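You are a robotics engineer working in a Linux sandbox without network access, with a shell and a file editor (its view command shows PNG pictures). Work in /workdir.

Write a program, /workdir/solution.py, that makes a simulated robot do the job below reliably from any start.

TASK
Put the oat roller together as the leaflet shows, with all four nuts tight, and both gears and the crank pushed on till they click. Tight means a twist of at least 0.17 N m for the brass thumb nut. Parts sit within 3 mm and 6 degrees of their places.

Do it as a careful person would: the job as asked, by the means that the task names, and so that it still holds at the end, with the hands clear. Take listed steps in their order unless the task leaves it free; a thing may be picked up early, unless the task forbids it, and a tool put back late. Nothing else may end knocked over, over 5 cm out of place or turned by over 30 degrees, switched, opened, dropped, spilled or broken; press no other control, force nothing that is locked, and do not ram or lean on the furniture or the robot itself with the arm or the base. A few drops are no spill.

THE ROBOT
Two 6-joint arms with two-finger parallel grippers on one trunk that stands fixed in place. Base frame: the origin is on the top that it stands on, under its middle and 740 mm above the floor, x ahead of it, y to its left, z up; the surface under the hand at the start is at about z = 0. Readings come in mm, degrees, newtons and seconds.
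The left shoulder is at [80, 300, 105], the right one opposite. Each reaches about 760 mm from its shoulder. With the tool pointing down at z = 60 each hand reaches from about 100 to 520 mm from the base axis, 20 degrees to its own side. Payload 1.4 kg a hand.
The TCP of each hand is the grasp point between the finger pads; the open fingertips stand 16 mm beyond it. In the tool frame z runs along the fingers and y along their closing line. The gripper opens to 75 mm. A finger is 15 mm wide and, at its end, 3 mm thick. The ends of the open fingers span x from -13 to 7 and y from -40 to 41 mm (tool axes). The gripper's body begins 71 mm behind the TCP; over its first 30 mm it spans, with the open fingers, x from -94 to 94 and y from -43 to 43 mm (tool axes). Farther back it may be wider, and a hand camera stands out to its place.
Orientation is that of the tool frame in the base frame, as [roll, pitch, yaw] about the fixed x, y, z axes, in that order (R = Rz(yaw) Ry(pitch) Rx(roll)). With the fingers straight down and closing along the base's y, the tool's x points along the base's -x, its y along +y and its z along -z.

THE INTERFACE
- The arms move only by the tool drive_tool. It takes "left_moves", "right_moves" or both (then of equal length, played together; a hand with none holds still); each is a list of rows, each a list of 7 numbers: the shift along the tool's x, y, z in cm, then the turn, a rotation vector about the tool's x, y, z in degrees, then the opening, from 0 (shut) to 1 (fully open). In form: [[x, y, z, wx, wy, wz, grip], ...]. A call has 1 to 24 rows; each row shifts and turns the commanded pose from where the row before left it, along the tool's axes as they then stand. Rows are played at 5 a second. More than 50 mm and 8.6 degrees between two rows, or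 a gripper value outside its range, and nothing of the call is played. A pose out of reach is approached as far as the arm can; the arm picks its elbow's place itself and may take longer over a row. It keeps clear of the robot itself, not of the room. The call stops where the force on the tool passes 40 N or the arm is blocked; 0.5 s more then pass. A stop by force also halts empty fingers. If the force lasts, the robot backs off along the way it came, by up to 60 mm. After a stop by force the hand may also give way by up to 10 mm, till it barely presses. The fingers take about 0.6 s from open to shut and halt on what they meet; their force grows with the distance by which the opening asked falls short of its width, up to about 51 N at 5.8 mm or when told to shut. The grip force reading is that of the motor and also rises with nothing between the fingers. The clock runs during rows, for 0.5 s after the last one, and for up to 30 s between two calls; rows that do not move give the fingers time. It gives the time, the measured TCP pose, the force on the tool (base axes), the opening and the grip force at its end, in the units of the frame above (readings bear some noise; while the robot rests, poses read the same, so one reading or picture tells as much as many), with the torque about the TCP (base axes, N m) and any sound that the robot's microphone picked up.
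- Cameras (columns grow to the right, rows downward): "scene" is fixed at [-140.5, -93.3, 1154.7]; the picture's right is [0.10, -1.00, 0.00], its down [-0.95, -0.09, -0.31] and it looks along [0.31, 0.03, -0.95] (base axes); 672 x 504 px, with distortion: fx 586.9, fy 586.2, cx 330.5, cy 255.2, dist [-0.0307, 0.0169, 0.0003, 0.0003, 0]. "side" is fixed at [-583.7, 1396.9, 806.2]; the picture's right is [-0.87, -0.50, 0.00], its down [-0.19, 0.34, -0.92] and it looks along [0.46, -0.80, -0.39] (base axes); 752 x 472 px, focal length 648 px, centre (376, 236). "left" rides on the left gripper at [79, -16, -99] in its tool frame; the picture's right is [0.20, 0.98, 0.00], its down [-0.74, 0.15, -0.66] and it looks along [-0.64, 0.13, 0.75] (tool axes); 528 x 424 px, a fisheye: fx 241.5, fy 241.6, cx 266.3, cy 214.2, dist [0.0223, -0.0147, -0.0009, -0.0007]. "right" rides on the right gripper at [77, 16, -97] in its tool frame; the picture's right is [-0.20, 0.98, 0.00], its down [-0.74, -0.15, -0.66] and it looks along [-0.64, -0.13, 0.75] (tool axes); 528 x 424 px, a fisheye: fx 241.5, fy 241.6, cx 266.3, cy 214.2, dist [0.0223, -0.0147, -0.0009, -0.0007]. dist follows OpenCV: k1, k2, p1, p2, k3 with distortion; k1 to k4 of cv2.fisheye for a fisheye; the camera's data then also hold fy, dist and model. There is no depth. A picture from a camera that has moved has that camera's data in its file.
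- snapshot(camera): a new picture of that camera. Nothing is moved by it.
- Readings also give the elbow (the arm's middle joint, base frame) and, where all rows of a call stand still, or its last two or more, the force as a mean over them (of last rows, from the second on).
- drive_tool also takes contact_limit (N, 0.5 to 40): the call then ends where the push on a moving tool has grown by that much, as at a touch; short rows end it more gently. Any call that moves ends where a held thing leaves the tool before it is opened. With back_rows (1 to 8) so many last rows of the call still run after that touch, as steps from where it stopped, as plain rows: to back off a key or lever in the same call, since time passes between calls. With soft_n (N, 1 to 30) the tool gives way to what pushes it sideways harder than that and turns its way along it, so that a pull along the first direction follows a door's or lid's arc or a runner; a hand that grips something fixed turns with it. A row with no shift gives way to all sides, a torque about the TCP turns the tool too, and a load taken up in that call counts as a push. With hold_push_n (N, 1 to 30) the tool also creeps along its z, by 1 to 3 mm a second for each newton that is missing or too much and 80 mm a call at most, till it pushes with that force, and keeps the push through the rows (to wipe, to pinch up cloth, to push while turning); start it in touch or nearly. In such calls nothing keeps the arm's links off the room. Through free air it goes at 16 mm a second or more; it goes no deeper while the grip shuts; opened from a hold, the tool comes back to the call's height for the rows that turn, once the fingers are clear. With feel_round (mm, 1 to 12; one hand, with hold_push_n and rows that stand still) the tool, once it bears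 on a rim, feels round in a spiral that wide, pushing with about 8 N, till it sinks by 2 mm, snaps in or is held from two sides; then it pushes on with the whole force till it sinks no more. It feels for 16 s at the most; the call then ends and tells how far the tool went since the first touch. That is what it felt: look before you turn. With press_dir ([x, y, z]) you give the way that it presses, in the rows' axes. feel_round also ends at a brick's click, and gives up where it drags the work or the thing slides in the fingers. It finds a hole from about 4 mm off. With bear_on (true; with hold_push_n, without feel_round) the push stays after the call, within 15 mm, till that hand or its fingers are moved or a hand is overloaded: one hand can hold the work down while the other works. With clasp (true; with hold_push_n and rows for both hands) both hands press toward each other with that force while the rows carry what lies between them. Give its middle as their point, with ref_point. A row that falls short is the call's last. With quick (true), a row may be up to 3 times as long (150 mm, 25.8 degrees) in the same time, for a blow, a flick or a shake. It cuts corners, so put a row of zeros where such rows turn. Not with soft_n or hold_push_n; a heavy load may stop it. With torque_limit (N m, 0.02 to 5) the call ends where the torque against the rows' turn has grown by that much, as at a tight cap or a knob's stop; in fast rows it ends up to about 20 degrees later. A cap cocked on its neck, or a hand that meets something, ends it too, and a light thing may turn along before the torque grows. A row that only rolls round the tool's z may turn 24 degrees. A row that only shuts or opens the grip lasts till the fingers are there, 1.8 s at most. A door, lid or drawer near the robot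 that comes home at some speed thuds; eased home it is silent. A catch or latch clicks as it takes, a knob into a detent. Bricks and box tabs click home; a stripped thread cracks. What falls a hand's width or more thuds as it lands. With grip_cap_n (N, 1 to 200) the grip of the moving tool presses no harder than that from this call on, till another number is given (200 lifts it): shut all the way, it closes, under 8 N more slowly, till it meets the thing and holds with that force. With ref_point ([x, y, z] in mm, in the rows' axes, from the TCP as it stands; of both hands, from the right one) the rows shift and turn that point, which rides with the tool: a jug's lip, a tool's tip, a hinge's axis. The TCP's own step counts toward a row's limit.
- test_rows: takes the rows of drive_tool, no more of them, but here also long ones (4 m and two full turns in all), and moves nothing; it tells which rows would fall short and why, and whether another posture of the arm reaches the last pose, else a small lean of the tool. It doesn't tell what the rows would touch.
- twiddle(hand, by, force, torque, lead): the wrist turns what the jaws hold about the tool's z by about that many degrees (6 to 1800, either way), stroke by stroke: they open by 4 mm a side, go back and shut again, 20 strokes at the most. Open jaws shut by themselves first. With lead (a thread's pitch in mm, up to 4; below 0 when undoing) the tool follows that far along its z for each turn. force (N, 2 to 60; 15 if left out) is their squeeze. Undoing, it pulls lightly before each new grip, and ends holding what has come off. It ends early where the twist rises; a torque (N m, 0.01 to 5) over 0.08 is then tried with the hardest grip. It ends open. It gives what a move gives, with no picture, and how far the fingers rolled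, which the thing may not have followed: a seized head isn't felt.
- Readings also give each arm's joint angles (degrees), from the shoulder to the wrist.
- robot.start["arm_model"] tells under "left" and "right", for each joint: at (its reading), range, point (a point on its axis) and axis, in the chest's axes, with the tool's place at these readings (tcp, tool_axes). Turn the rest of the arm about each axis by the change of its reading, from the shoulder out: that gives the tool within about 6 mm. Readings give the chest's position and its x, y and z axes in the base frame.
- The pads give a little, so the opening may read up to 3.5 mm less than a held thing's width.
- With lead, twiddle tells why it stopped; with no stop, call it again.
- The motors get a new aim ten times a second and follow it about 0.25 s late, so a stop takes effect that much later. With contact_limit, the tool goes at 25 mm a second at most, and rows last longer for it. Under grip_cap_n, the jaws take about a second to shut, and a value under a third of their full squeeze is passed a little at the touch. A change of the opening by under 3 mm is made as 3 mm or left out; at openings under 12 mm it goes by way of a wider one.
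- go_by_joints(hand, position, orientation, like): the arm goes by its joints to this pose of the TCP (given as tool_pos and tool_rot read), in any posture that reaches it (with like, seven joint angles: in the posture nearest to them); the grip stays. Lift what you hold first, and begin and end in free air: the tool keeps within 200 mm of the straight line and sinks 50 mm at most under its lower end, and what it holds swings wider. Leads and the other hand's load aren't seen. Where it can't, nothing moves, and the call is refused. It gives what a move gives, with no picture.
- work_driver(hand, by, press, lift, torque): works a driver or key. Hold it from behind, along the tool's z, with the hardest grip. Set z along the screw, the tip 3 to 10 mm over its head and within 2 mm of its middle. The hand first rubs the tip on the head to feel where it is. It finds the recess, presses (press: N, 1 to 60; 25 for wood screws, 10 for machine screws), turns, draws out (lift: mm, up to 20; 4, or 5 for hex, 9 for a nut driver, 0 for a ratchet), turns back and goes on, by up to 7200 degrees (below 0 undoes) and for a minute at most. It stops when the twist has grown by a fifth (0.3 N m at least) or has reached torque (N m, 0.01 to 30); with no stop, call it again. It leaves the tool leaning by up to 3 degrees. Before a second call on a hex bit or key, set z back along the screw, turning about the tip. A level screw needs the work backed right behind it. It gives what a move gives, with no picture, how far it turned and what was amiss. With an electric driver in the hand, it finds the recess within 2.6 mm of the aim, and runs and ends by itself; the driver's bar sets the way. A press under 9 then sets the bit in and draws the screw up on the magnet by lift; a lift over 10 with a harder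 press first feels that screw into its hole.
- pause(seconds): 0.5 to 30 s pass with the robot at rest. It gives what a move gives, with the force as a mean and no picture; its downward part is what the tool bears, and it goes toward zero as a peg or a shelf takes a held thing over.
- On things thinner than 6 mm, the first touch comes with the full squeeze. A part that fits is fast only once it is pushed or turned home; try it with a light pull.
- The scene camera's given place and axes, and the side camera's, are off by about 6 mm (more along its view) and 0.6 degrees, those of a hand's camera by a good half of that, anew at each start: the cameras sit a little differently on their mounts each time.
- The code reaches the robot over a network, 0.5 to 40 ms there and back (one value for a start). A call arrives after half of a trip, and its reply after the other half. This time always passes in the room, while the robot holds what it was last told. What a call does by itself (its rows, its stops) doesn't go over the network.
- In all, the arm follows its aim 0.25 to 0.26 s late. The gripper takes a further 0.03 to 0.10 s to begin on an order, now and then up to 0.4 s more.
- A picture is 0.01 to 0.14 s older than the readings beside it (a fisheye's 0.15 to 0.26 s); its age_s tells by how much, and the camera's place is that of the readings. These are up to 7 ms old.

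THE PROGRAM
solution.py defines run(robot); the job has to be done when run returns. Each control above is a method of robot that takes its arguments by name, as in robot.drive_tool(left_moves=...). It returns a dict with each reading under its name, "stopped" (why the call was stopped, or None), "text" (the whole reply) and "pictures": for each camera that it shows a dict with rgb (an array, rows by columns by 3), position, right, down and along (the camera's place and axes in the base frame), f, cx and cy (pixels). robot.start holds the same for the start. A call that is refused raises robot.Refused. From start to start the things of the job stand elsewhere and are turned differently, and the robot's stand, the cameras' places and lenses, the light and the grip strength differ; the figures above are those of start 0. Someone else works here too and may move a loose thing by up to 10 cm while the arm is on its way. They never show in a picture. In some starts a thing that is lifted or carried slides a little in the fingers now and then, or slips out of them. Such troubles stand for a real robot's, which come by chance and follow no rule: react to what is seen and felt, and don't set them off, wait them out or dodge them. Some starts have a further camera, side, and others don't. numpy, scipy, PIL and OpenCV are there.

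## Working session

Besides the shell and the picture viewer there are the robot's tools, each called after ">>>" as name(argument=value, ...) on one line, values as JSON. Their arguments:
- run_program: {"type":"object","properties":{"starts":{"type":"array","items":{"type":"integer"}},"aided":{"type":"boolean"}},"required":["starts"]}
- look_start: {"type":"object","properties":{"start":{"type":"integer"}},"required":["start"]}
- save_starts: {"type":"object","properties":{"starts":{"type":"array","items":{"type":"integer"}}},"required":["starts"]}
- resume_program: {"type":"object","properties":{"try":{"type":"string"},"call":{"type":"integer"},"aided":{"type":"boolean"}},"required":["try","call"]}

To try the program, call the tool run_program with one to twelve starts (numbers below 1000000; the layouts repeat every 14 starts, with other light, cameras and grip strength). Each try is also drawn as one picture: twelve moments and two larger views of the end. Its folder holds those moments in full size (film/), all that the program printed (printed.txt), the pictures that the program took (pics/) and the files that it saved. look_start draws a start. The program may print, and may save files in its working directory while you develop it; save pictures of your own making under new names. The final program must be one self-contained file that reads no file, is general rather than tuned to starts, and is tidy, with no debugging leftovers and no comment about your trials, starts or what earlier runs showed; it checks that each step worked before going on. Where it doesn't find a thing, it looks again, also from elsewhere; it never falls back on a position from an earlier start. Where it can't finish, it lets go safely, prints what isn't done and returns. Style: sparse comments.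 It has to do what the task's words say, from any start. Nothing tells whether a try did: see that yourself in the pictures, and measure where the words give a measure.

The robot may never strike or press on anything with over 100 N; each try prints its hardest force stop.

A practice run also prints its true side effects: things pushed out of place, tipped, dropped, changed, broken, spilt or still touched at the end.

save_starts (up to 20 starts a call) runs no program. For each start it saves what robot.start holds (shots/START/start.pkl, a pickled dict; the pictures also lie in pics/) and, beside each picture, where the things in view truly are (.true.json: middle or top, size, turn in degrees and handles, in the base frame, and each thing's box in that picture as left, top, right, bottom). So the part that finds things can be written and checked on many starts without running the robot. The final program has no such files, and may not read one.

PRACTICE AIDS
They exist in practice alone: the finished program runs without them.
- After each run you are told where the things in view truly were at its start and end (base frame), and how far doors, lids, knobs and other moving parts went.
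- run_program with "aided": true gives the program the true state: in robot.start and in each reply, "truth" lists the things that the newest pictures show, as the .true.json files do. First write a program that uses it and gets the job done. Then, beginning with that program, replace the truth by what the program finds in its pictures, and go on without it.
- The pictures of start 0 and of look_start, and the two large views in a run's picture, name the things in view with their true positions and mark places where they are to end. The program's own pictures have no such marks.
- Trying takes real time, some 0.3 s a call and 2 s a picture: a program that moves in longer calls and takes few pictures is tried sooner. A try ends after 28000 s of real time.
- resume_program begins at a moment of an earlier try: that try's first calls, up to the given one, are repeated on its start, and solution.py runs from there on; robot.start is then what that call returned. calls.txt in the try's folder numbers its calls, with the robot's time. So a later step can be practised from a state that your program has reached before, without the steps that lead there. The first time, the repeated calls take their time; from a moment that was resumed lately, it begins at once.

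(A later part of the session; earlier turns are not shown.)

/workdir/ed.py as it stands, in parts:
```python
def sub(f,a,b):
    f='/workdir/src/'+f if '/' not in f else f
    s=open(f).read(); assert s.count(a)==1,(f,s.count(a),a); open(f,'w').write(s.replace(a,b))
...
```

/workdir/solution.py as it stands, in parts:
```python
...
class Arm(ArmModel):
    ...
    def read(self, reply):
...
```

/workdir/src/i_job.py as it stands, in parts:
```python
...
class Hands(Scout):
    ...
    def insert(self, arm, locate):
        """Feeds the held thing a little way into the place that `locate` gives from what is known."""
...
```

```bash
cd /workdir; sed -n 1,110p src/l_job.py; sed -n 255,275p src/j_move.py; cat src/z_dev.py | head -60
```

```text
# ---------------------------------------------------------------- the job

CARRIERS = {'fluted roller': 'frame', 'black roller': 'frame', 'white gear': 'black roller', 'brass gear': 'fluted roller',
            'crank': 'fluted roller', 'hopper': 'bar', 'lid': 'hopper'}
RING = rz(np.arange(0, 360, 60.0))[:, :3, 0]
PRESS_SPOTS = {'frame': [(0, -30, 82), (0, 0, 82), (0, 30, 82)], 'bar': [(0, -26, 9.8), (0, 26, 9.8)],
               'white gear': 9 * RING + (0, 0, 12), 'brass gear': 10 * RING + (0, 0, 12), 'crank': [(17, 0, 0), (17, 0, -5)]}
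CLOSING_SPOTS = {'frame': [(2.6, 0, 16), (2.6, 0, 26)], 'bar': [(0, 0, 5), (0, -20, 5), (0, 20, 5)]}
ASIDE = {'box': 2.2, 'fluted roller': 2.8, 'black roller': 2.8, 'hopper': 2.8, 'lid': 2.8}
NUT_TRAVEL = 1960


def swing_of(crank):
    return np.degrees(twist_of(inv(crank.seat.goal) @ crank.rel)[0])


class Job(Hauler):
    def anchor(self, kind):
        """The kit's frame as it is given by the parts that a kind of part sits on."""
        carriers = self.world.of(CARRIERS.get(kind))
        if not carriers:
            return self.base.pose
        own = [(-40, 0, 0), (40, 0, 0)] if len(carriers) == 1 else [(0, 0, 0)]
        due, found = (np.vstack([apply(T, own) for T in poses]) for poses in zip(*[(t.seat.goal, t.rel) for t in carriers]))
        angle = np.angle(complex(*(found[1] - found[0])[:2]) / complex(*(due[1] - due[0])[:2]), True)
        return self.base.pose @ shift(*found.mean(0)) @ rz(angle) @ shift(*-due.mean(0))

    def fetch(self, kind, seats):
        """Gets a part into a hand that can put it in one of the seats: (arm, seat)."""
        relays = cleared = 0
        for _ in range(12):
            self.review()
            things, places = self.loose(kind), [seat.on(self.anchor(kind)) for seat in seats]
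            if any(self.right(thing) for thing in things if has_toppled(thing)):
                continue
            direct, takers = self.carry_ways(things, places), self.place_ways(things[0], places)
            log('FETCH', kind, [round(w.cost, 1) for w in direct[:3]], [round(w.cost, 1) for w in takers[:3]])  #D
            least = takers[0].cost if takers else np.inf

            def easier(skip):
                return [way for way in self.place_ways(things[0], places, skip) if way.cost < least - 1.3]

            if least > 3.2 + cleared and self.make_way(easier, ()):
                cleared += 1
            elif not takers and not direct:
                break
            else:
                thing = direct[0].thing if direct else min(things, key=lambda t: np.linalg.norm(t.middle - self.base.middle))
                if not direct or not relays and direct[0].cost > least + 3.5:
                    givers, relays = self.lay_hold(thing), relays + 1
                    if not direct and self.carry_ways([thing], places) or self.relay(thing, givers, takers):
                        continue
                    if not direct and relays > 3:
                        break
                    if not direct:
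                        self.put_aside(thing, [(*thing.middle[:2], 60)])
                        continue
                self.pick(direct[0].thing, direct[0])
                return direct[0].arm, seats[direct[0].place]
        raise Trouble('the %s cannot be brought to its place' % kind)

    def mount(self, kind):
        taken = [t.seat.goal[:3, 3] for t in self.world.of(kind) if t.seat]
        arm, seat = self.fetch(kind, [s for s in SEATS[kind] if not any(np.allclose(s.goal[:3, 3], p) for p in taken)])
        thing, arm.clicked = arm.held, False
        turn, spare = self.insert(arm, lambda: seat.on(self.anchor(kind)))
        place = seat.on(self.anchor(kind))
        if kind == 'box':
            self.lower_box(arm, place, turn, spare)
        elif kind in CLICKING:
            self.push_on(arm, place, turn)
        else:
            if kind == 'frame':
                self.slide(arm, place, turn, 4, within=3.5)
                arm.line(moved(place.at(2), place.lean) @ turn @ inv(thing.rel), 3, trust=0)
            if not self.slide(arm, place, turn, place.short, place.lean) and place.left(thing.pose) > place.short + 6:
                raise Trouble('the %s sticks on its way in' % kind)
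        thing.seat, thing.clicked = copy(seat), arm.clicked
        thing.seat.goal = moved(seat.goal, seat.home) @ (np.eye(4) if kind == 'crank' else turn)
        self.let_go(arm, arm.hold.opening(spare), self.base)
        return thing, arm

    def lower_box(self, arm, place, turn, spare):
        """Brings the box down clear of the back stop, as far as the hand allows, and then up against it."""
        room, tool = Room(arm, alone=True), turn @ inv(arm.held.rel)
        clear = [d for d in (0.5, 3) if room.crowding(place.at(d, moved(place.goal, place.home) @ tool)[None], arm.hold.opening(spare)) < np.inf]
        short = min(clear + [place.short])
        if not self.slide(arm, place, turn, short + 1.5, within=2.5):
            raise Trouble('the box sticks on its way in')
        arm.line(moved(place.at(short), place.lean) @ tool, 2, trust=0, rest=3)

    def push_on(self, arm, place, turn):
        """Slides the held part along its shaft and pushes till it clicks, or as hard as the wrist can."""
        thing = arm.held
        if place.left(thing.pose) > 5:
            self.slide(arm, place, turn, 3.5, within=2.5)
        if place.left(thing.pose) > 8:
            raise Trouble('the %s sticks on its shaft' % thing.kind)
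        if not arm.clicked:
            self.push(arm, place.goal @ turn @ inv(thing.rel), thing.rel[:3, 3], place.out, (6, 12, 18, 24, 30))

    def inspect(self, arm, thing):
        """Fits a part that was put in to a new picture, starting from each of the ways in which it may sit."""
        home, view = thing.seat.on(inv(self.base.pose) @ self.anchor(thing.kind)), View(arm.picture())
        arm.look(view, thing)
        sd = np.hypot(home.play, spread(0.8, 0.3 + 1.7 * np.abs(home.out @ home.goal[:3, :3])))
        guesses = [home.goal, thing.rel, home.at(4), home.at(8)]
        if thing.kind == 'crank':
        G, start, push = moved(offset, thing.middle), thing.middle, (point, -force * UP)
        arm.line(moved(G, 5 * UP), 5)
        log('over', apply(arm.pose, point) - apply(G, point), arm.force, arm.q, arm.stopped)  #D
        arm.line(G, 3, trust=0, push=push)
        log('pressed', apply(arm.pose, point) - apply(G, point), arm.force, arm.stopped)  #D
        arm.line(moved(G, way.step), 8, trust=0, push=push)
        log('drawn', apply(arm.pose, point) - apply(G, point), arm.force, arm.stopped)  #D
        arm.line(moved(G, way.step + 25 * UP), 8, trust=0)
        view, T = View(arm.picture()), thing.pose
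        for share in (0.9, 0.5, 0):
            self.world.put_on_table(thing, moved(T, share * way.step), 8, 10)
            arm.look(view)
            if (thing.match or 0) > 0.45:
                log('after', thing.middle - start, thing.match)  #D
                return np.linalg.norm(thing.middle - start) > 12
        self.refind(thing)
        return np.linalg.norm(thing.middle - start) > 12


import pickle, time, os, traceback
np.set_printoptions(suppress=True, linewidth=250, precision=2, legacy='1.25')
LOG = None
T0 = time.time()
TIME_CAP = 6000


def log(*a):
    global LOG
    LOG = LOG or open('log.txt', 'w')
    print('%d %.0f' % (Counter.n, time.time() - T0), *a, file=LOG, flush=True)


class Counter:
    n, pics, truth = 0, 0, {}

    def __init__(self, robot):
        self.robot, self.start, self.Refused = robot, robot.start, robot.Refused

    def __getattr__(self, name):
        def call(**kw):
            r = getattr(self.robot, name)(**kw)
            Counter.n += 1
            Counter.last = {**getattr(Counter, 'last', {}), 'truth': None, **r}
            return r
        return call


def note(self, reply):
    odd = [l for l in reply.get('text', '').split('\n') if l and not l.startswith(('left_', 'right_', 'chest', 'clock', 'picture', 'stops so far')) and 'joints allow' not in l]
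    if odd and 'pictures' in reply and not reply['pictures']: log('   !', odd)


def drawn(self, tracks, before):
    log('  look', self.side, 'pic%d' % Counter.n, np.round(gap(before, self.camera), 1), ' '.join('%s%.0f' % (getattr(t.thing, 'kind', 'F')[:3], t.quality * 100) for t in tracks))
    os.makedirs('ov', exist_ok=True)
    im = cv2.resize((255 * (self.view.rgb[..., ::-1] / 255) ** 0.7).astype(np.uint8), None, fx=2, fy=2, interpolation=cv2.INTER_CUBIC)
    for t in tracks:
        for p in t.uv: im[int(np.clip(2 * p[1] + 1, 0, 847)), int(np.clip(2 * p[0] + 1, 0, 1055))] = (0, 255, 0) if t.quality > 0.38 else (0, 0, 255)
    cv2.imwrite('ov/%d.jpg' % Counter.n, im, [1, 92])


Arm.note, Arm.drawn = note, drawn


class Saver(pickle.Pickler):
    def persistent_id(self, o):
        if isinstance(o, Counter): return 'robot'
        if isinstance(o, View): return 'none'
        if isinstance(o, type) and globals().get(o.__name__) is o and o.__module__ == Job.__module__: return 'class ' + o.__name__
        if isinstance(o, Shape): return 'shape ' + next(k for k in list(COUNT) + list(ROLLERS) if shape_of(k) is o)


class Loader(pickle.Unpickler):
    def persistent_load(self, k):
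        return self.robot if k == 'robot' else None if k == 'none' else globals()[k[6:]] if k.startswith('class') else shape_of(k[6:])
```

```bash
cd /workdir; cat mk.sh; head -30 src/a_geom.py; sed -n 60,95p src/z_dev.py; grep -n "#D" src/*.py | grep -v "log(" | cut -c1-160; sed -n 1,30p mock.py
```

```text
cat src/*.py truthpose.py ${1:-e.py} > solution.py
from contextlib import suppress
from copy import copy
from functools import cached_property, lru_cache
from itertools import islice, product
from types import SimpleNamespace

import cv2
import numpy as np
from scipy.linalg import block_diag
from scipy.ndimage import maximum_filter
from scipy.spatial import ConvexHull, cKDTree
from scipy.spatial.distance import cdist
from scipy.spatial.transform import Rotation


# ---------------------------------------------------------------- poses

def unit(v):
    v = np.asarray(v, float)
    return v / (np.linalg.norm(v, axis=-1, keepdims=True) + 1e-12)


def rotvec(w):
    return cv2.Rodrigues(np.asarray(w, float))[0]


def log_rot(R):
    return Rotation.from_matrix(R).as_rotvec()



def checkpoint(job, name):
    log('CHECKPOINT', name, 'call', Counter.n)
    with open('ck_%s.pkl' % name, 'wb') as f: Saver(f).dump((job, Counter.n))


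def restore(path, robot):
    l = Loader(open(path, 'rb')); l.robot = robot
    job, Counter.n = l.load()
    return job


import glob, json


def scene_log(job, shot):
    log('  scene', ' '.join('%s%s' % (t.kind[:3], '--' if t.match is None else '%.0f' % (100 * t.match)) for t in job.world.known if t.kind != 'leaflet'))
    r = Counter.last
    if r.get('truth') and job.table is not None:
        errs = []
        for k, T in true_world(r['truth']):
            if k != 'cradle' and T[2, 3] < 26 and not any(gap(t.pose, T)[0] < 14 for t in job.world.of(k)):
                if np.abs(apply(inv(job.base.pose), T[:3, 3])[:2]).max() > 90: errs.append('%s %s' % (k, np.round(T[:2, 3])))
        if errs: log('  TRUTH differs', errs)


Chart.tried = lambda *a: None


def show_truth(job, *names):
    r = job.robot.snapshot(camera='scene')
    if not r.get('truth'): return
    B = [T for k, T in true_world(r['truth']) if k == 'base']
    if not B: return log('TRUTH no base')
    B = inv(B[0])
    log('TRUTH base', inv(B)[:2, 3], round(yaw_of(inv(B))), *['%s%s%d' % (KIND[t['name']][:3], np.round(apply(B, t['centre']), 1), wrap(t['yaw'] + yaw_of(B))) for t in r['truth'] if KIND.get(t['name']) in names and np.abs(apply(B, t['centre'])[:2]).max() < 130])
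src/h_find.py:326:                self.tried(kind, colour, edges, match, T)  #D
src/h_marm.py:31:        self.note(reply)  #D
src/h_marm.py:141:        before = self.camera  #D
src/h_marm.py:145:        self.drawn(tracks, before)  #D
src/i_job.py:298:    def off(self, thing, place, turn):  #D
src/i_job.py:299:        return np.round(twist_of(inv(place.goal @ turn) @ thing.pose) * [57.3, 57.3, 57.3, 1, 1, 1], 1)  #D
src/l_job.py:192:        show_truth(self, thing.kind, *ROLLERS)  #D
src/l_job.py:199:        show_truth(self, 'box')  #D
src/l_job.py:305:        show_truth(self, kind)  #D
src/l_job.py:315:                if time.time() - T0 > TIME_CAP: raise  #D
src/l_job.py:358:            checkpoint(self, kind.split()[0])  #D
src/l_job.py:381:    robot = Counter(robot)  #D
# kinematic stand-in for the robot: no pictures, perfect tracking; for debugging the planner
exec(open('dev.py').read())
import os
exec(open('plot.py').read())
LAY=pickle.load(open('layouts.pkl','rb'))
class Mock:
    class Refused(Exception): pass
    def __init__(s,st):
        s.start=st; s.T={k:T_of(st,k) for k in('left','right')}; s.g={k:75. for k in s.T}; s.job=None; s.rows=0; s.width=0
    def reply(s):
        r={'text':'heard: snap','stopped':None,'pictures':{}}
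        for k,T in s.T.items():
            r.update({k+'_tool_pos':T[:3,3].copy(),k+'_tool_rot':Rotation.from_matrix(T[:3,:3]).as_euler('xyz',degrees=True),k+'_opening':s.g[k],k+'_finger_force':0,k+'_force':[0,0,0],k+'_wrist_torque':[0,0,0.4]})
        return r
    def drive_tool(s,**kw):
        for k in s.T:
            for r in kw.get(k+'_moves',[]):
                m=3 if kw.get('quick') else 1; assert np.linalg.norm(r[:3])<=5*m and np.linalg.norm(r[3:6])<=8.6*m
                s.T[k]=nudge(s.T[k],np.r_[np.radians(r[3:6]),np.array(r[:3])*10]); s.g[k]=r[6]*75; s.rows+=1
                if r[6]==0: s.g[k]=s.width
        return s.reply()
def fake_look(self,view=None,skip=None):
    Counter.pics+=1; self.view=None
    for t in self.world.things:
        t.match=0.9
        if t.kind in('bar','box') and t.seat and t.parent is not self: t.rel=t.seat.goal
def fake_inspect(self,arm,thing):
    fake_look(arm); thing.match=0.9
    if thing.kind in CLICKING[:2] or getattr(thing,'shoved',0): thing.rel=thing.seat.goal
    elif thing.kind=='crank': thing.rel=moved(thing.rel,thing.seat.goal[:3,3]-thing.rel[:3,3])
```

```bash
cd /workdir; cat > fin.sh <<'EOF'
# final build: no dev lines
cat src/[a-l]*.py | grep -v '#D$' > solution.py
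python3 - <<'PY'
import ast,re
s=open('/workdir/solution.py').read(); t=ast.parse(s)
names=[n.name for n in ast.walk(t) if isinstance(n,(ast.FunctionDef,ast.ClassDef))]
names+=[x.id for n in t.body if isinstance(n,ast.Assign) for y in n.targets for x in ast.walk(y) if isinstance(x,ast.Name)]
names+=[(a.asname or a.name) for n in t.body if isinstance(n,(ast.Import,ast.ImportFrom)) for a in n.names]
print('lines',s.count('\n'),'longest',max(map(len,s.split('\n'))),'unused:',[n for n in set(names) if len(re.findall(r'\b'+n+r'\b',s))<2 and not n.startswith('__')])
import builtins
defined=set(names)|set(dir(builtins))|{n.id for n in ast.walk(t) if isinstance(n,ast.Name) and isinstance(n.ctx,ast.Store)}|{n.arg for n in ast.walk(t) if isinstance(n,ast.arg)}|{n.name for n in ast.walk(t) if isinstance(n,ast.ExceptHandler)}
print('undefined:',{n.id for n in ast.walk(t) if isinstance(n,ast.Name)}-defined)
for f in ast.walk(t):
    if isinstance(f,ast.FunctionDef):
        st={n.id for n in ast.walk(f) if isinstance(n,ast.Name) and isinstance(n.ctx,ast.Store)}|{a.arg for a in f.args.args}
        ld={n.id for n in ast.walk(f) if isinstance(n,ast.Name) and isinstance(n.ctx,ast.Load)}
        if st-ld-{'_','self'}: print('unused local',f.name,st-ld-{'_','self'})
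attrs={n.attr for n in ast.walk(t) if isinstance(n,ast.Attribute) and isinstance(n.ctx,ast.Store)}-{n.attr for n in ast.walk(t) if isinstance(n,ast.Attribute) and isinstance(n.ctx,ast.Load)}
print('write-only attrs',attrs)
PY
EOF
sh fin.sh; cat src/k_haul.py
```

```text
lines 3211 longest 163 unused: ['run']
undefined: set()
unused local camera_at {'q'}
unused local candidates {'z', 'layer'}
unused local carry {'cost'}
unused local recover {'trouble'}
write-only attrs {'key', 'squeeze'}


# ---------------------------------------------------------------- bringing the base to where it can be worked on

SWING = 170.0
XS, YS, YAWS = np.arange(-40, 810, 10.0), np.arange(-760, 770, 10.0), np.arange(0, 360, 6.0)
RELAY_COST = 1.5
AWKWARD = ('box', *CLICKING)


def spin(v, angle):
    c, s = np.cos(angle), np.sin(angle)
    return np.stack([c * v[..., 0] - s * v[..., 1], s * v[..., 0] + c * v[..., 1]], -1)


def trail(stud, step, pieces=4):
    """How the base (x, y, yaw in radians, from where it stood) swings behind a stud that is drawn along a step."""
    states, yaw = [], np.zeros(stud.shape[:-1])
    for k in range(pieces):
        lever = unit(spin(stud, yaw))
        yaw = yaw + (lever[..., 0] * step[..., 1] - lever[..., 1] * step[..., 0]) / pieces / SWING
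        states.append(np.concatenate([stud + step * (k + 1) / pieces - spin(stud, yaw), yaw[..., None]], -1))
    return np.stack(states, -2)


STROKES = np.array([(stud, length * spin(unit(stud), np.radians(angle))) for stud in STUDS
                    for angle in range(-100, 101, 25) for length in (45, 80, 120)])
TRAILS = trail(STROKES[:, 0], STROKES[:, 1])


def flat_pose(state):
    return moved(rz(np.degrees(state[..., 2])), state * [1, 1, 0])


def flat_state(T):
    return np.r_[T[:2, 3], np.radians(yaw_of(T))]


def onward(state, move):
    return np.concatenate([state[..., :2] + spin(move, state[..., 2]), state[..., 2:] + move[..., 2:]], -1)


def cell(state):
    return (np.round(np.degrees(state[..., 2]) / 6).astype(int) % len(YAWS),
            *(np.clip(np.round((state[..., k] - ticks[0]) / 10).astype(int), 0, len(ticks) - 1) for k, ticks in enumerate((XS, YS))))


def contacts(outlines, margin):
    """For each yaw and place of the base, one bit for each outline that it comes near."""
    ring = margin * spin(np.array([1.0, 0]), np.arange(8) * np.pi / 4)
    plate = (np.array(list(product((-85, 85), (-72, 72))))[:, None] + ring).reshape(-1, 2)
    bits = np.zeros((len(YAWS), len(XS), len(YS)), np.int32)
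    for k, outline in enumerate(outlines):
        outline = outline[ConvexHull(outline[:, :2]).vertices, :2] - (XS[0], YS[0])
        for layer, yaw in zip(bits, np.radians(YAWS)):
            P = np.round(1.6 * (outline[:, None] + spin(plate, yaw)).reshape(-1, 2)[:, ::-1]).astype(np.int32)
            layer |= cv2.fillConvexPoly(np.zeros_like(layer), cv2.convexHull(P), 1 << k, shift=4)
    return bits


def earlier(kind):
    return list(SEATS)[:list(SEATS).index(kind)]


def kit_of(kinds, T=np.eye(4)):
    return [(shape_of('base'), T)] + [(shape_of(kind), T @ seat.goal) for kind in kinds for seat in SEATS[kind]]


class Hauler(Mover):
    def seat_table(self, arm, kind):
        """The cost of seating a part, by the base's distance from an arm and its turn."""
        place, goals = SEATS[kind][0], SEATS[kind][0].goals(kind)[::2]
        kit = np.vstack([apply(T, shape.skin[0]) for shape, T in kit_of(earlier(kind))])
        kit = kit[np.linalg.norm(kit - apply(place.goal, shape_of(kind).middle), axis=1) < 140]
        bases = np.array([shift(*arm.chain.foot[:2]) @ shift(r) for r in range(180, 661, 20)])[:, None] @ rz(np.arange(0, 360, 10.0))
        table, there = np.full(bases.shape[:2], 9.0), SimpleNamespace(push=place.push, out=bases[..., :3, :3] @ place.out, turns=place.turns)
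        for grip, goal in product(grips_for(*self.world.of(kind)), goals):
            G, hand = goal @ grip.tool, hand_shape(round(grip.opening(2)), arm.chain.sign)
            path = place.paths(G)
            if G[2, 2] < -0.15 and all(hand_room(hand, T, kit) > 2 for T in path):
                cost = grip.cost + 0.6 * G[2, 1] ** 2 + strain(arm, bases[..., None, :, :] @ path[[0, 3, 4]]).max(-1)
                np.minimum(table, cost + place_costs(arm, there, goal, bases @ G), out=table)
        return table + 0.3 * beyond(table, 0, 3) ** 2 + 0.3 * maximum_filter(table, 3, mode=('nearest', 'wrap'))

    def awkwardness(self):
        """For each yaw and place of the base, what it would cost to put the kit together there."""
        yaw, P, parts = np.radians(YAWS)[:, None, None], np.dstack(np.meshgrid(XS, YS, indexing='ij')), np.inf
        for arm in self.arms:
            d, r = P - arm.chain.foot[:2], reach_of(arm, P)
            turned = np.degrees(yaw - np.arctan2(d[..., 1], d[..., 0])) % 360
            at = np.clip(np.round((r - 180) / 20).astype(int), 0, 24), np.round(turned / 10).astype(int) % 36
            tables = [self.seat_table(arm, kind) for kind in AWKWARD]
            parts = np.minimum(parts, np.float32([table[at] + beyond(r, 320, 470) / 30 for table in tables]))
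        cost = 0.6 * parts.sum(0)
        cost += (beyond(np.min([reach_of(arm, P) for arm in self.arms], 0), 0, 440) / 25) ** 2
        cost += (beyond(np.linalg.norm(P, axis=-1), 255, np.inf) / 25) ** 2
        tall = floor_map(apply(self.world.of('leaflet')[0].pose, shape_of('leaflet').skin[0]), [(*a.chain.foot[:2], 52) for a in self.arms])
        for ahead, room in ((0, 175), (150, 110), (220, 110)):
            cost += np.minimum((beyond(tall(P + spin(np.array([ahead, 0]), yaw)), room, np.inf) / 20) ** 2, 9)
        for thing in self.loose():
            cost += 0.6 * np.all([(reach_of(arm, thing.middle) > 640) | (reach_of(arm, P) > 520) for arm in self.arms], 0)
            arm = min(self.arms, key=lambda a: reach_of(a, thing.middle))
            if reach_of(arm, thing.middle) > 560 or thing.kind in ROLLERS:
                lane = floor_map(np.linspace(arm.chain.foot, thing.middle, 200))
                cost += np.minimum((beyond(lane(P), 150, np.inf) / 40) ** 2, 3) * (reach_of(arm, thing.middle) > 480)
        for corner, side in product(product((-85, 85), (-72, 72)), self.table):
            cost[P @ side[:2] + spin(np.array(corner), yaw) @ side[:2] + side[2] > 25] = np.inf
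        return cost

    def hindrance(self, state):
        """How much harder than is usual the awkward parts would be to fit, with the base at a state."""
        T, skip, total = flat_pose(state), [self.base] + self.loose(), 0
        for kind in ('black roller', *AWKWARD):
            rooms, grips = [Room(arm, skip, kit_of(earlier(kind), T), True, -1.0) for arm in self.arms], grips_for(*self.world.of(kind))
            costs = sorted(way.cost for room in rooms for way in place_choices(room, kind, SEATS[kind][0].on(T), grips).some(4))
            total += beyond(np.mean((costs + [9, 7])[:2]), 0, 4.5 if kind in CLICKING else 3)
            log('HINDRANCE', kind, state * [1, 1, 57.3], np.round(costs[:3], 1))  #D
        return total

    def settled_route(self, awkward, stuck, barred):
        """A route for the base whose end has been tried out in detail; what is learnt goes into `awkward`."""
        for _ in range(12):
            route = self.base_route(awkward, stuck, barred)
            end = route[1][-1]
            if self.tried_ends[cell(end)]:
                break
            extra, turn = self.hindrance(end), (YAWS - np.degrees(end[2]) + 180) % 360 - 180
            apart = np.sqrt((turn[:, None, None] / 14) ** 2 + ((XS[:, None] - end[0]) / 45) ** 2 + ((YS - end[1]) / 45) ** 2)
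            awkward += extra * np.exp(-apart ** 2)
            self.tried_ends |= apart < 0.3
            if extra < 0.6:
                break
        return route

    def base_route(self, awkward, stuck, barred):
        """The cheapest strokes for the base, the states that it passes, and the things that must make way."""
        free = [t for t in self.loose() if t.kind not in ROLLERS and t not in stuck and min(reach_of(a, t.middle) for a in self.arms) < 640]
        fixed = [t.outline for t in self.world.known if t not in free and t is not self.base]
        fixed += [*np.split(FOOT_PLATES, 2), np.array(list(product((-100, 45), (-45, 45))))]
        blocked = (contacts(fixed, 8) > 0) | (awkward == np.inf)
        touched, crowded = (contacts([t.outline for t in free], margin) for margin in (6, 26))
        finish = awkward + 1.5 * (contacts(fixed, 26) > 0)
        hope = np.where(blocked, np.inf, finish).astype(np.float32)
        for _, (axis, step) in product(range(36), enumerate((0.13, 0.07, 0.07))):
            np.minimum(hope, np.minimum(np.roll(hope, 1, axis), np.roll(hope, -1, axis)) + np.float32(step), out=hope)
        start = flat_state(self.base.pose)
        states, cost, bits, strokes = start[None], np.zeros(1), np.zeros(1, np.int32), np.zeros((1, 0), int)
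        best = np.inf, [], 0
        for depth in range(12):
            last = bits | crowded[cell(states)] * bool(depth)
            total = cost + RELAY_COST * np.bitwise_count(last) + np.minimum(finish[cell(states)], 1e4)
            if total.min() < best[0]:
                best = total.min(), strokes[total.argmin()], last[total.argmin()]
            passed = onward(states[:, None, None], TRAILS)
            ends = [states[:, None, :2] + spin(v, states[:, None, 2]) for v in (STROKES[:, 0], STROKES.sum(1))]
            effort = np.min([sum((beyond(reach_of(arm, end), 230, 520) / 70) ** 2 for end in ends) for arm in self.arms], 0)
            allowed = (effort < 9) & ~blocked[cell(passed)].any(-1)
            if not depth:
                allowed[0, barred] = False
            i, k = np.nonzero(allowed)
            states, cost, strokes = passed[i, k, -1], cost[i] + 1 + effort[i, k], np.c_[strokes[i], k]
            bits = bits[i] | np.bitwise_or.reduce(touched[cell(passed[i, k])], -1)
            order = np.argsort(cost + RELAY_COST * np.bitwise_count(bits) + hope[cell(states)])
            order = order[np.sort(np.unique(np.ravel_multi_index([c[order] // 2 for c in cell(states)], hope.shape), return_index=True)[1])][:2500]
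            states, cost, bits, strokes = states[order], cost[order], bits[order], strokes[order]
            if not len(order) or cost.min() + hope.min() > best[0]:
                break
        passed = [start]
        for k in best[1]:
            passed += list(onward(passed[-1], TRAILS[k]))
        log('ROUTE', round(best[0], 1), list(best[1]), 'from', start * [1, 1, 57.3], 'to', passed[-1] * [1, 1, 57.3], round(finish[cell(passed[-1])], 1), round(hope.min(), 1), [t.kind for k, t in enumerate(free) if best[2] >> k & 1])  #D
        return list(best[1]), passed, [t for k, t in enumerate(free) if best[2] >> k & 1]

    def reserve(self, states):
        end = flat_pose(states[-1])
        self.reserved = [(*apply(flat_pose(state), (x, y, 0))[:2], 52) for state in states for x, y in product((-52, 0, 52), (-38, 38))]
        self.reserved += [(*apply(end, (x, 0, 0))[:2], r) for x, r in ((0, 135), (130, 55), (190, 55))]

    def haul_ways(self, stroke):
        base, (stud, step) = self.base, STROKES[stroke]
        grips = [g for g in grips_of('base') if np.allclose(g.centre[:2], stud)]
        force, ways = base.pose[:3, :3] @ np.r_[3.5 * unit(step), 10], []
        for arm in self.arms:
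            ends = []
            for T in (base.pose, base.pose @ flat_pose(TRAILS[stroke, -1])):
                room, G = Room(arm, (base,), [(base.shape, T)], True), T @ np.array([g.tool for g in grips])[:, None]
                stretched = beyond(arm.joints_for(G, False)[0][..., 2], 72, np.inf) / 6
                ends.append(Choices(room, grips, pick_paths(G), (6, 4), wrench(arm, G, force) + stretched))
            ways += cheapest(*ends)
        return by_cost(ways)

    def haul(self, stroke, way):
        """Takes most of the base's weight at one stud and draws it along the table; True if it followed."""
        base, arm, (stud, step) = self.base, way.arm, STROKES[stroke]
        self.grasp(base, way)
        arm.fingers(0)
        if not 1.5 < arm.opening < 8:
            raise Trouble('the grip on a stud failed')
        B, point, tool = base.pose, apply(inv(arm.hold.tool), arm.hold.centre), inv(base.pose) @ arm.pose
        start, push = apply(arm.pose, point), (point, B[:3, :3] @ np.r_[5 * unit(step), 19])
        way_points = moved(B @ flat_pose(TRAILS[stroke]) @ tool, 4 * UP)
        if arm.line(moved(B @ tool, 4 * UP), 3, trust=0, push=push):
            log('lift', arm.opening, apply(arm.pose, point) - start, arm.force, arm.torque, round(gap(arm.pose, B @ tool)[1], 1))  #D
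            arm.follow(arm.joints_for(way_points)[0], 2 if reach_of(arm, start) > 540 else 7, trust=0, push=push)
        log('hauled', arm.opening, apply(arm.pose, point) - apply(way_points[-1], point), arm.force, arm.torque, round(gap(arm.pose, way_points[-1])[1], 1), arm.stopped)  #D
        T = B @ flat_pose(trail(stud, ((apply(arm.pose, point) - start) @ B[:3, :3])[:2])[-1])
        self.world.put(base, T, None, spread((0.05, 0.05, 2 + np.linalg.norm(step) / 20), (2, 2, 0.1)), shift(*stud))
        arm.line(T @ tool, 3, trust=0)
        arm.fingers(arm.hold.opening(way.spare))
        arm.resync()
        arm.retreat(42)
        self.sight(arm, base)
        log('after', flat_state(T) * [1, 1, 57.3], flat_state(base.pose) * [1, 1, 57.3], base.match, 'planned', flat_state(B @ flat_pose(TRAILS[stroke, -1])) * [1, 1, 57.3], 'stud', stud, 'step', step)  #D
        return np.linalg.norm(apply(base.pose, arm.hold.centre) - start) > 14

    def bring_base(self):
        awkward, stuck, barred, hauls = self.awkwardness(), [], [], 0
        self.tried_ends = np.zeros(awkward.shape, bool)
        for _ in range(36):
            in_the_way = []
            try:
                self.review()
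                strokes, states, in_the_way = self.settled_route(awkward, stuck, barred)
                if not strokes or hauls > 13:
                    break
                self.reserve(states)
                if in_the_way:
                    in_the_way.sort(key=lambda t: np.linalg.norm(t.middle - self.base.middle))
                    self.put_aside(in_the_way[0])
                    continue
                barred.append(strokes[0])
                for way in self.haul_ways(strokes[0])[:1]:
                    barred, hauls = [] if self.haul(strokes[0], way) else barred, hauls + 1
            except Trouble as trouble:
                stuck += [t for t in in_the_way[:1] if not t.lost]
                self.recover(trouble)
        self.reserve([flat_state(self.base.pose)])

    def recover(self, trouble):
        """Frees the hands after a step went wrong."""
        log('TROUBLE', repr(trouble), traceback.format_exc() if not isinstance(trouble, Trouble) else '')  #D
        if self.tried:
            self.tried.cost, self.tried = self.tried.cost + 0.8, None
        for arm in self.arms:
            arm.resync()
            if arm.held:
                self.put_back(arm)
            elif arm.pose[2, 3] < 230:
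                if arm.grip < arm.opening - 1:
                    arm.fingers(arm.opening + 10)
                arm.retreat(30)

    def put_back(self, arm):
        thing, place = arm.held, arm.place
        if place and place.left(thing.pose) < place.entry + 8 and gap(place.at(place.left(thing.pose)), thing.pose)[0] < 12:
            arm.line(place.at(place.entry + 16 - place.left(thing.pose), arm.pose), 4, trust=0)
        self.check_hold(arm, 2)
        way = held_way(arm, inv(moved(thing.stood, overhang(arm, thing.stood) * UP) @ inv(thing.rel)) @ thing.stood)
        if place_choices(Room(arm, alone=True, slack=2.5), thing.kind, Place(thing.stood), [way.grip]).some(1):
            return self.set_down(arm, thing.stood)
        found = self.best_stop(thing, [way])
        if not found:
            raise Trouble('there is no room for the %s' % thing.kind)
        self.set_down(arm, found[1])
```

```bash
cd /workdir; cat > /tmp/p1.py <<'EOF'
import sys
sys.path.insert(0,'/workdir')
from ed import *
sub('k_haul.py', '''else '')  #D
        if self.tried:''', '''else '')  #D
        print('Trying again:', trouble)
        if self.tried:''')
EOF
python3 /tmp/p1.py; sh mk.sh; cat e.py; rm -rf /tmp/src_r5; cp -r src /tmp/src_r5
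```

```text
(no output)
```

>>> run_program(starts=[112,113,114,115,116,117,119,120])

```text
start 112: the program ran to its end; ended at 1519 s after 795 calls; force stops 0; side effects: none; picture: runs/028_start112/film.png
truly, at the start (base frame, mm): oat roller base middle [205.0, -101.0, 62.0], turned 3.0 degrees; side frame middle [300.0, 202.0, 41.0], turned -70.0 degrees; bearing bar middle [394.0, 218.0, 11.0], turned -4.0 degrees; side frame middle [124.0, 23.0, 41.0], turned 73.0 degrees; bearing bar middle [230.0, 408.0, 11.0], turned -134.0 degrees; fluted roller middle [275.0, -310.0, 26.0], turned -169.0 degrees; black roller middle [333.0, -292.0, 26.0], turned -169.0 degrees; oat hopper middle [429.0, -135.0, 38.0], turned 166.0 degrees; hopper lid middle [290.0, -485.0, 17.0], turned -42.0 degrees; flake box middle [473.0, 33.0, 20.0], turned -166.0 degrees; brass gear middle [190.0, -245.0, 6.0], turned 75.0 degrees; white gear middle [477.0, -321.0, 6.0], turned 146.0 degrees; roller crank middle [127.0, -444.0, 11.0], turned 2.0 degrees; brass thumb nut middle [343.0, 98.0, 8.0], turned 111.0 degrees; brass thumb nut middle [253.0, 102.0, 8.0], turned 91.0 degrees; brass thumb nut middle [256.0, 324.0, 8.0], turned 29.0 degrees
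truly, at the end (base frame, mm): oat roller base middle [314.0, -34.0, 62.0], turned -160.0 degrees; side frame middle [271.0, -48.0, 61.0], turned -160.0 degrees; bearing bar middle [351.0, -20.0, 112.0], turned 20.0 degrees; side frame middle [357.0, -19.0, 61.0], turned 20.0 degrees; bearing bar middle [278.0, -46.0, 112.0], turned -160.0 degrees; fluted roller middle [296.0, -23.0, 96.0], turned 109.0 degrees; black roller middle [314.0, -51.0, 96.0], turned 110.0 degrees; oat hopper middle [315.0, -33.0, 150.0], turned -161.0 degrees; hopper lid middle [315.0, -33.0, 198.0], turned 19.0 degrees; flake box middle [311.0, -25.0, 40.0], turned -159.0 degrees; brass gear middle [258.0, -36.0, 96.0], turned 109.0 degrees; white gear middle [269.0, -67.0, 96.0], turned 110.0 degrees; roller crank middle [222.0, -49.0, 69.0], turned -69.0 degrees; brass thumb nut middle [292.0, -86.0, 119.0], turned 98.0 degrees; brass thumb nut middle [263.0, -7.0, 119.0], turned 65.0 degrees; brass thumb nut middle [336.0, 19.0, 119.0], turned 16.0 degrees
Trying again: the hopper is not where it was
The oat roller is put together.

start 113: the program ran to its end; ended at 1666 s after 951 calls; force stops 1, the hardest at 46 N; side effects: none; picture: runs/028_start113/film.png
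truly, at the start (base frame, mm): oat roller base middle [343.0, 227.0, 62.0], turned -125.0 degrees; side frame middle [523.0, 149.0, 41.0], turned -133.0 degrees; bearing bar middle [589.0, 205.0, 11.0], turned 48.0 degrees; side frame middle [653.0, 359.0, 41.0], turned -40.0 degrees; bearing bar middle [304.0, 498.0, 11.0], turned 7.0 degrees; fluted roller middle [112.0, 68.0, 26.0], turned 131.0 degrees; black roller middle [157.0, 27.0, 26.0], turned 131.0 degrees; oat hopper middle [334.0, -85.0, 38.0], turned 122.0 degrees; hopper lid middle [215.0, -257.0, 17.0], turned -114.0 degrees; flake box middle [454.0, 33.0, 20.0], turned 172.0 degrees; brass gear middle [51.0, 91.0, 6.0], turned -161.0 degrees; white gear middle [-56.0, -104.0, 6.0], turned 1.0 degrees; roller crank middle [51.0, -141.0, 11.0], turned -37.0 degrees; brass thumb nut middle [585.0, 423.0, 8.0], turned 36.0 degrees; brass thumb nut middle [681.0, 239.0, 8.0], turned -45.0 degrees; brass thumb nut middle [387.0, 394.0, 8.0], turned 23.0 degrees
truly, at the end (base frame, mm): oat roller base middle [333.0, 87.0, 62.0], turned -144.0 degrees; side frame middle [296.0, 61.0, 61.0], turned -144.0 degrees; bearing bar middle [364.0, 111.0, 112.0], turned 37.0 degrees; side frame middle [369.0, 115.0, 61.0], turned 36.0 degrees; bearing bar middle [302.0, 66.0, 112.0], turned -144.0 degrees; fluted roller middle [313.0, 93.0, 96.0], turned 126.0 degrees; black roller middle [337.0, 72.0, 96.0], turned 126.0 degrees; oat hopper middle [333.0, 88.0, 150.0], turned 37.0 degrees; hopper lid middle [333.0, 88.0, 198.0], turned -144.0 degrees; flake box middle [329.0, 95.0, 40.0], turned -144.0 degrees; brass gear middle [280.0, 68.0, 96.0], turned -54.0 degrees; white gear middle [298.0, 43.0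, 96.0], turned 126.0 degrees; roller crank middle [249.0, 46.0, 69.0], turned 126.0 degrees; brass thumb nut middle [389.0, 77.0, 119.0], turned -56.0 degrees; brass thumb nut middle [276.0, 98.0, 119.0], turned -122.0 degrees; brass thumb nut middle [339.0, 144.0, 119.0], turned -34.0 degrees
Trying again: the left arm was stopped on its way: stopped in row 20 (left hand): the force on the tool passed its limit at 46 N (the readings are from after the stop); the commanded pose is now the measured one
Trying again: the bar is not where it was
Trying again: the grip on the crank failed
Trying again: the grip on the crank failed
Trying again: the grip on the crank failed
Trying again: the grip on the crank failed
The oat roller is put together.

start 114: the program ran to its end; ended at 1625 s after 891 calls; force stops 0; side effects: none; picture: runs/028_start114/film.png
truly, at the start (base frame, mm): oat roller base middle [230.0, -333.0, 62.0], turned -63.0 degrees; side frame middle [411.0, -301.0, 41.0], turned 164.0 degrees; bearing bar middle [491.0, 61.0, 11.0], turned -33.0 degrees; side frame middle [162.0, -134.0, 41.0], turned 101.0 degrees; bearing bar middle [190.0, -7.0, 11.0], turned -65.0 degrees; fluted roller middle [274.0, -544.0, 26.0], turned 172.0 degrees; black roller middle [334.0, -545.0, 26.0], turned 172.0 degrees; oat hopper middle [528.0, -543.0, 38.0], turned 63.0 degrees; hopper lid middle [464.0, -728.0, 17.0], turned 178.0 degrees; flake box middle [448.0, -84.0, 20.0], turned 50.0 degrees; brass gear middle [54.0, -605.0, 6.0], turned -77.0 degrees; white gear middle [103.0, -523.0, 6.0], turned -141.0 degrees; roller crank middle [206.0, -777.0, 11.0], turned 5.0 degrees; brass thumb nut middle [300.0, -186.0, 8.0],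 turned -15.0 degrees; brass thumb nut middle [330.0, -20.0, 8.0], turned 141.0 degrees; brass thumb nut middle [157.0, 86.0, 8.0], turned 179.0 degrees
truly, at the end (base frame, mm): oat roller base middle [357.0, -76.0, 62.0], turned -169.0 degrees; side frame middle [313.0, -84.0, 61.0], turned -169.0 degrees; bearing bar middle [396.0, -68.0, 112.0], turned 10.0 degrees; side frame middle [401.0, -66.0, 61.0], turned 11.0 degrees; bearing bar middle [320.0, -83.0, 112.0], turned -169.0 degrees; fluted roller middle [342.0, -62.0, 96.0], turned 101.0 degrees; black roller middle [354.0, -92.0, 96.0], turned 101.0 degrees; oat hopper middle [358.0, -76.0, 150.0], turned -169.0 degrees; hopper lid middle [359.0, -75.0, 198.0], turned -169.0 degrees; flake box middle [357.0, -68.0, 40.0], turned -169.0 degrees; brass gear middle [301.0, -70.0, 96.0], turned -79.0 degrees; white gear middle [307.0, -101.0, 96.0], turned 101.0 degrees; roller crank middle [264.0, -77.0, 69.0], turned -75.0 degrees; brass thumb nut middle [403.0, -110.0, 119.0], turned 3.0 degrees; brass thumb nut middle [388.0, -27.0, 119.0], turned 132.0 degrees; brass thumb nut middle [327.0, -124.0, 119.0], turned 119.0 degrees
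The oat roller is put together.

start 115: the program ran to its end; ended at 1316 s after 589 calls; force stops 0; side effects: none; picture: runs/028_start115/film.png
truly, at the start (base frame, mm): oat roller base middle [371.0, -335.0, 62.0], turned 164.0 degrees; side frame middle [186.0, -350.0, 41.0], turned 126.0 degrees; bearing bar middle [456.0, 66.0, 11.0], turned 79.0 degrees; side frame middle [130.0, -116.0, 41.0], turned -37.0 degrees; bearing bar middle [298.0, -109.0, 11.0], turned -16.0 degrees; fluted roller middle [251.0, -536.0, 26.0], turned 168.0 degrees; black roller middle [311.0, -542.0, 26.0], turned 168.0 degrees; oat hopper middle [421.0, -506.0, 38.0], turned 13.0 degrees; hopper lid middle [600.0, -564.0, 17.0], turned -8.0 degrees; flake box middle [440.0, -118.0, 20.0], turned 157.0 degrees; brass gear middle [102.0, -506.0, 6.0], turned 124.0 degrees; white gear middle [424.0, -619.0, 6.0], turned -175.0 degrees; roller crank middle [338.0, -805.0, 11.0], turned -13.0 degrees; brass thumb nut middle [330.0, 28.0, 8.0], turned 180.0 degrees; brass thumb nut middle [151.0, -253.0, 8.0], turned -53.0 degrees; brass thumb nut middle [337.0, 144.0, 8.0], turned -15.0 degrees
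truly, at the end (base frame, mm): oat roller base middle [358.0, -75.0, 62.0], turned -171.0 degrees; side frame middle [311.0, -82.0, 61.0], turned -171.0 degrees; bearing bar middle [456.0, 66.0, 11.0], turned 79.0 degrees; side frame middle [402.0, -67.0, 61.0], turned 9.0 degrees; bearing bar middle [273.0, 115.0, 11.0], turned 4.0 degrees; fluted roller middle [251.0, -537.0, 26.0], turned 168.0 degrees; black roller middle [312.0, -542.0, 26.0], turned 168.0 degrees; oat hopper middle [421.0, -506.0, 38.0], turned 13.0 degrees; hopper lid middle [600.0, -564.0, 17.0], turned -8.0 degrees; flake box middle [358.0, -67.0, 40.0], turned -171.0 degrees; white gear middle [424.0, -619.0, 6.0], turned -175.0 degrees; roller crank middle [338.0, -805.0, 11.0], turned -13.0 degrees; brass thumb nut middle [300.0, 236.0, 8.0], turned 22.0 degrees; brass thumb nut middle [151.0, -253.0, 8.0], turned -53.0 degrees; brass thumb nut middle [337.0, 144.0, 8.0], turned -15.0 degrees; brass thumb nut middle [247.0, -188.0, 8.0], turned 102.0 degrees
Trying again: the nut is not where it was
Trying again: the frame slipped out of the fingers
Trying again: the fluted roller slipped out of the fingers
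Trying again: not found: fluted roller
Trying again: not found: fluted roller
Trying again: not found: fluted roller
Trying again: not found: fluted roller
Trying again: not found: fluted roller
Stopped: not found: fluted roller
Not done: a fluted roller is not fitted; a black roller is not fitted; a bar is not fitted; a bar is not fitted; a nut is not fitted; a nut is not fitted; a nut is not fitted; a nut is not fitted; a white gear is not fitted; a brass gear is not fitted; a crank is not fitted; a hopper is not fitted; a lid is not fitted

start 116: the program ran to its end; ended at 1588 s after 829 calls; force stops 0; side effects: none; picture: runs/028_start116/film.png
truly, at the start (base frame, mm): oat roller base middle [277.0, -183.0, 62.0], turned 179.0 degrees; side frame middle [112.0, -100.0, 41.0], turned 9.0 degrees; bearing bar middle [287.0, 168.0, 11.0], turned -1.0 degrees; side frame middle [475.0, 261.0, 41.0], turned 5.0 degrees; bearing bar middle [337.0, 17.0, 11.0], turned -103.0 degrees; fluted roller middle [233.0, -394.0, 26.0], turned -180.0 degrees; black roller middle [293.0, -386.0, 26.0], turned -180.0 degrees; oat hopper middle [517.0, -214.0, 38.0], turned 57.0 degrees; hopper lid middle [502.0, -442.0, 17.0], turned 65.0 degrees; flake box middle [463.0, -86.0, 20.0], turned -94.0 degrees; brass gear middle [249.0, -666.0, 6.0], turned -7.0 degrees; white gear middle [368.0, -297.0, 6.0], turned 129.0 degrees; roller crank middle [170.0, -580.0, 11.0], turned -16.0 degrees; brass thumb nut middle [201.0, 253.0, 8.0], turned -12.0 degrees; brass thumb nut middle [540.0, 17.0, 8.0], turned 107.0 degrees; brass thumb nut middle [312.0, 274.0, 8.0], turned -173.0 degrees
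truly, at the end (base frame, mm): oat roller base middle [384.0, -7.0, 62.0], turned -154.0 degrees; side frame middle [425.0, 12.0, 61.0], turned 26.0 degrees; bearing bar middle [349.0, -25.0, 112.0], turned 26.0 degrees; side frame middle [343.0, -26.0, 61.0], turned -154.0 degrees; bearing bar middle [419.0, 9.0, 112.0], turned 26.0 degrees; fluted roller middle [366.0, 2.0, 96.0], turned 116.0 degrees; black roller middle [386.0, -24.0, 96.0], turned 116.0 degrees; oat hopper middle [384.0, -7.0, 150.0], turned 26.0 degrees; hopper lid middle [384.0, -7.0, 198.0], turned -154.0 degrees; flake box middle [380.0, 0.0, 40.0], turned -154.0 degrees; brass gear middle [329.0, -16.0, 96.0], turned -65.0 degrees; white gear middle [342.0, -45.0, 96.0], turned 116.0 degrees; roller crank middle [295.0, -33.0, 69.0], turned -64.0 degrees; brass thumb nut middle [438.0, -28.0, 119.0], turned 33.0 degrees; brass thumb nut middle [401.0, 48.0, 119.0], turned 102.0 degrees; brass thumb nut middle [331.0, 13.0, 119.0], turned 82.0 degrees
Trying again: the nut slipped out of the fingers
The oat roller is put together.

start 117: the program ran to its end; ended at 1488 s after 795 calls; force stops 1, the hardest at 40 N; side effects: none; picture: runs/028_start117/film.png
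truly, at the start (base frame, mm): oat roller base middle [322.0, -45.0, 62.0], turned -84.0 degrees; side frame middle [128.0, -88.0, 41.0], turned -92.0 degrees; bearing bar middle [193.0, 460.0, 11.0], turned 100.0 degrees; side frame middle [495.0, 232.0, 41.0], turned -171.0 degrees; bearing bar middle [375.0, 371.0, 11.0], turned 146.0 degrees; fluted roller middle [283.0, -274.0, 26.0], turned -146.0 degrees; black roller middle [329.0, -235.0, 26.0], turned -146.0 degrees; oat hopper middle [513.0, -103.0, 38.0], turned 162.0 degrees; hopper lid middle [477.0, -357.0, 17.0], turned -170.0 degrees; flake box middle [328.0, 190.0, 20.0], turned -1.0 degrees; brass gear middle [95.0, -161.0, 6.0], turned 26.0 degrees; white gear middle [309.0, -497.0, 6.0], turned 122.0 degrees; roller crank middle [173.0, -416.0, 11.0], turned 16.0 degrees; brass thumb nut middle [254.0, 171.0, 8.0], turned -136.0 degrees; brass thumb nut middle [129.0, 36.0, 8.0], turned 114.0 degrees; brass thumb nut middle [518.0, 418.0, 8.0], turned -179.0 degrees
truly, at the end (base frame, mm): oat roller base middle [365.0, -6.0, 62.0], turned -144.0 degrees; side frame middle [329.0, -33.0, 61.0], turned -144.0 degrees; bearing bar middle [396.0, 18.0, 112.0], turned 36.0 degrees; side frame middle [402.0, 21.0, 61.0], turned 36.0 degrees; bearing bar middle [333.0, -27.0, 112.0], turned 36.0 degrees; fluted roller middle [346.0, -1.0, 96.0], turned 126.0 degrees; black roller middle [370.0, -22.0, 96.0], turned 126.0 degrees; oat hopper middle [366.0, -5.0, 150.0], turned -144.0 degrees; hopper lid middle [366.0, -5.0, 198.0], turned -145.0 degrees; flake box middle [361.0, 1.0, 40.0], turned -144.0 degrees; brass gear middle [313.0, -25.0, 96.0], turned -54.0 degrees; white gear middle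 [331.0, -50.0, 96.0], turned -54.0 degrees; roller crank middle [282.0, -48.0, 69.0], turned 124.0 degrees; brass thumb nut middle [358.0, -63.0, 119.0], turned 173.0 degrees; brass thumb nut middle [421.0, -17.0, 119.0], turned 2.0 degrees; brass thumb nut middle [372.0, 51.0, 119.0], turned 111.0 degrees
Trying again: the grip on the box failed
Trying again: the left arm was stopped on its way: stopped in row 14 (left hand): the force on the tool passed its limit at 40 N (the readings are from after the stop); the commanded pose is now the measured one
Trying again: the grip on the brass gear failed
Trying again: the right arm was stopped on its way: stopped in row 6 (right hand): the arm was blocked (arm near the robot's body); the commanded pose is now the measured one
The oat roller is put together.

start 119: the program ran to its end; ended at 1850 s after 1009 calls; force stops 1, the hardest at 40 N; side effects: none; picture: runs/028_start119/film.png
truly, at the start (base frame, mm): oat roller base middle [703.0, -115.0, 62.0], turned 42.0 degrees; side frame middle [320.0, -213.0, 41.0], turned -88.0 degrees; bearing bar middle [345.0, 214.0, 11.0], turned -18.0 degrees; side frame middle [148.0, 1.0, 41.0], turned -143.0 degrees; bearing bar middle [-65.0, 127.0, 11.0], turned 33.0 degrees; fluted roller middle [557.0, -321.0, 26.0], turned -112.0 degrees; black roller middle [573.0, -262.0, 26.0], turned -112.0 degrees; oat hopper middle [424.0, -101.0, 38.0], turned 121.0 degrees; hopper lid middle [693.0, -438.0, 17.0], turned -46.0 degrees; flake box middle [449.0, 107.0, 20.0], turned -144.0 degrees; brass gear middle [456.0, -215.0, 6.0], turned -83.0 degrees; white gear middle [357.0, -358.0, 6.0], turned -174.0 degrees; roller crank middle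 [573.0, -528.0, 11.0], turned 38.0 degrees; brass thumb nut middle [114.0, -108.0, 8.0], turned 134.0 degrees; brass thumb nut middle [235.0, -122.0, 8.0], turned 141.0 degrees; brass thumb nut middle [323.0, -55.0, 8.0], turned 141.0 degrees
truly, at the end (base frame, mm): oat roller base middle [397.0, 0.0, 62.0], turned -135.0 degrees; side frame middle [428.0, 32.0, 61.0], turned 45.0 degrees; bearing bar middle [424.0, 26.0, 112.0], turned 45.0 degrees; side frame middle [365.0, -32.0, 61.0], turned -135.0 degrees; bearing bar middle [369.0, -27.0, 112.0], turned 45.0 degrees; fluted roller middle [376.0, 2.0, 96.0], turned 135.0 degrees; black roller middle [403.0, -16.0, 96.0], turned 135.0 degrees; oat hopper middle [396.0, 0.0, 150.0], turned 43.0 degrees; hopper lid middle [397.0, 0.0, 198.0], turned 43.0 degrees; flake box middle [392.0, 6.0, 40.0], turned -135.0 degrees; brass gear middle [347.0, -27.0, 96.0], turned 135.0 degrees; white gear middle [370.0, -50.0, 96.0], turned 135.0 degrees; roller crank middle [320.0, -54.0, 69.0], turned -21.0 degrees; brass thumb nut middle [395.0, 57.0, 119.0], turned 164.0 degrees; brass thumb nut middle [339.0, 2.0, 119.0], turned 167.0 degrees; brass thumb nut middle [454.0, -3.0, 119.0], turned -168.0 degrees
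The oat roller is put together.

start 120: the program ran to its end; ended at 1823 s after 958 calls; force stops 0; side effects: none; picture: runs/028_start120/film.png
truly, at the start (base frame, mm): oat roller base middle [239.0, -421.0, 62.0], turned 168.0 degrees; side frame middle [372.0, -182.0, 41.0], turned -29.0 degrees; bearing bar middle [163.0, 77.0, 11.0], turned -17.0 degrees; side frame middle [149.0, -104.0, 41.0], turned -29.0 degrees; bearing bar middle [92.0, -44.0, 11.0], turned -20.0 degrees; fluted roller middle [408.0, -536.0, 26.0], turned -155.0 degrees; black roller middle [459.0, -504.0, 26.0], turned -155.0 degrees; oat hopper middle [543.0, -381.0, 38.0], turned -31.0 degrees; hopper lid middle [664.0, -296.0, 17.0], turned -108.0 degrees; flake box middle [292.0, -3.0, 20.0], turned 162.0 degrees; brass gear middle [776.0, -459.0, 6.0], turned -163.0 degrees; white gear middle [721.0, -414.0, 6.0], turned 162.0 degrees; roller crank middle [693.0, -569.0, 11.0], turned 33.0 degrees; brass thumb nut middle [189.0, -164.0, 8.0], turned 86.0 degrees; brass thumb nut middle [53.0, 60.0, 8.0], turned 52.0 degrees; brass thumb nut middle [303.0, -122.0, 8.0], turned 143.0 degrees
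truly, at the end (base frame, mm): oat roller base middle [368.0, -76.0, 62.0], turned -163.0 degrees; side frame middle [325.0, -88.0, 61.0], turned -163.0 degrees; bearing bar middle [406.0, -64.0, 112.0], turned 17.0 degrees; side frame middle [411.0, -62.0, 61.0], turned 17.0 degrees; bearing bar middle [332.0, -88.0, 112.0], turned -163.0 degrees; fluted roller middle [351.0, -64.0, 96.0], turned 107.0 degrees; black roller middle [367.0, -92.0, 96.0], turned 107.0 degrees; oat hopper middle [370.0, -76.0, 150.0], turned 18.0 degrees; hopper lid middle [370.0, -76.0, 198.0], turned -162.0 degrees; flake box middle [367.0, -68.0, 40.0], turned -163.0 degrees; brass gear middle [312.0, -76.0, 96.0], turned -73.0 degrees; white gear middle [321.0, -106.0, 96.0], turned 107.0 degrees; roller crank middle [276.0, -88.0, 69.0], turned -72.0 degrees; brass thumb nut middle [319.0, -47.0, 119.0], turned 102.0 degrees; brass thumb nut middle [418.0, -104.0, 119.0], turned 94.0 degrees; brass thumb nut middle [343.0, -127.0, 119.0], turned 98.0 degrees
The oat roller is put together.
```

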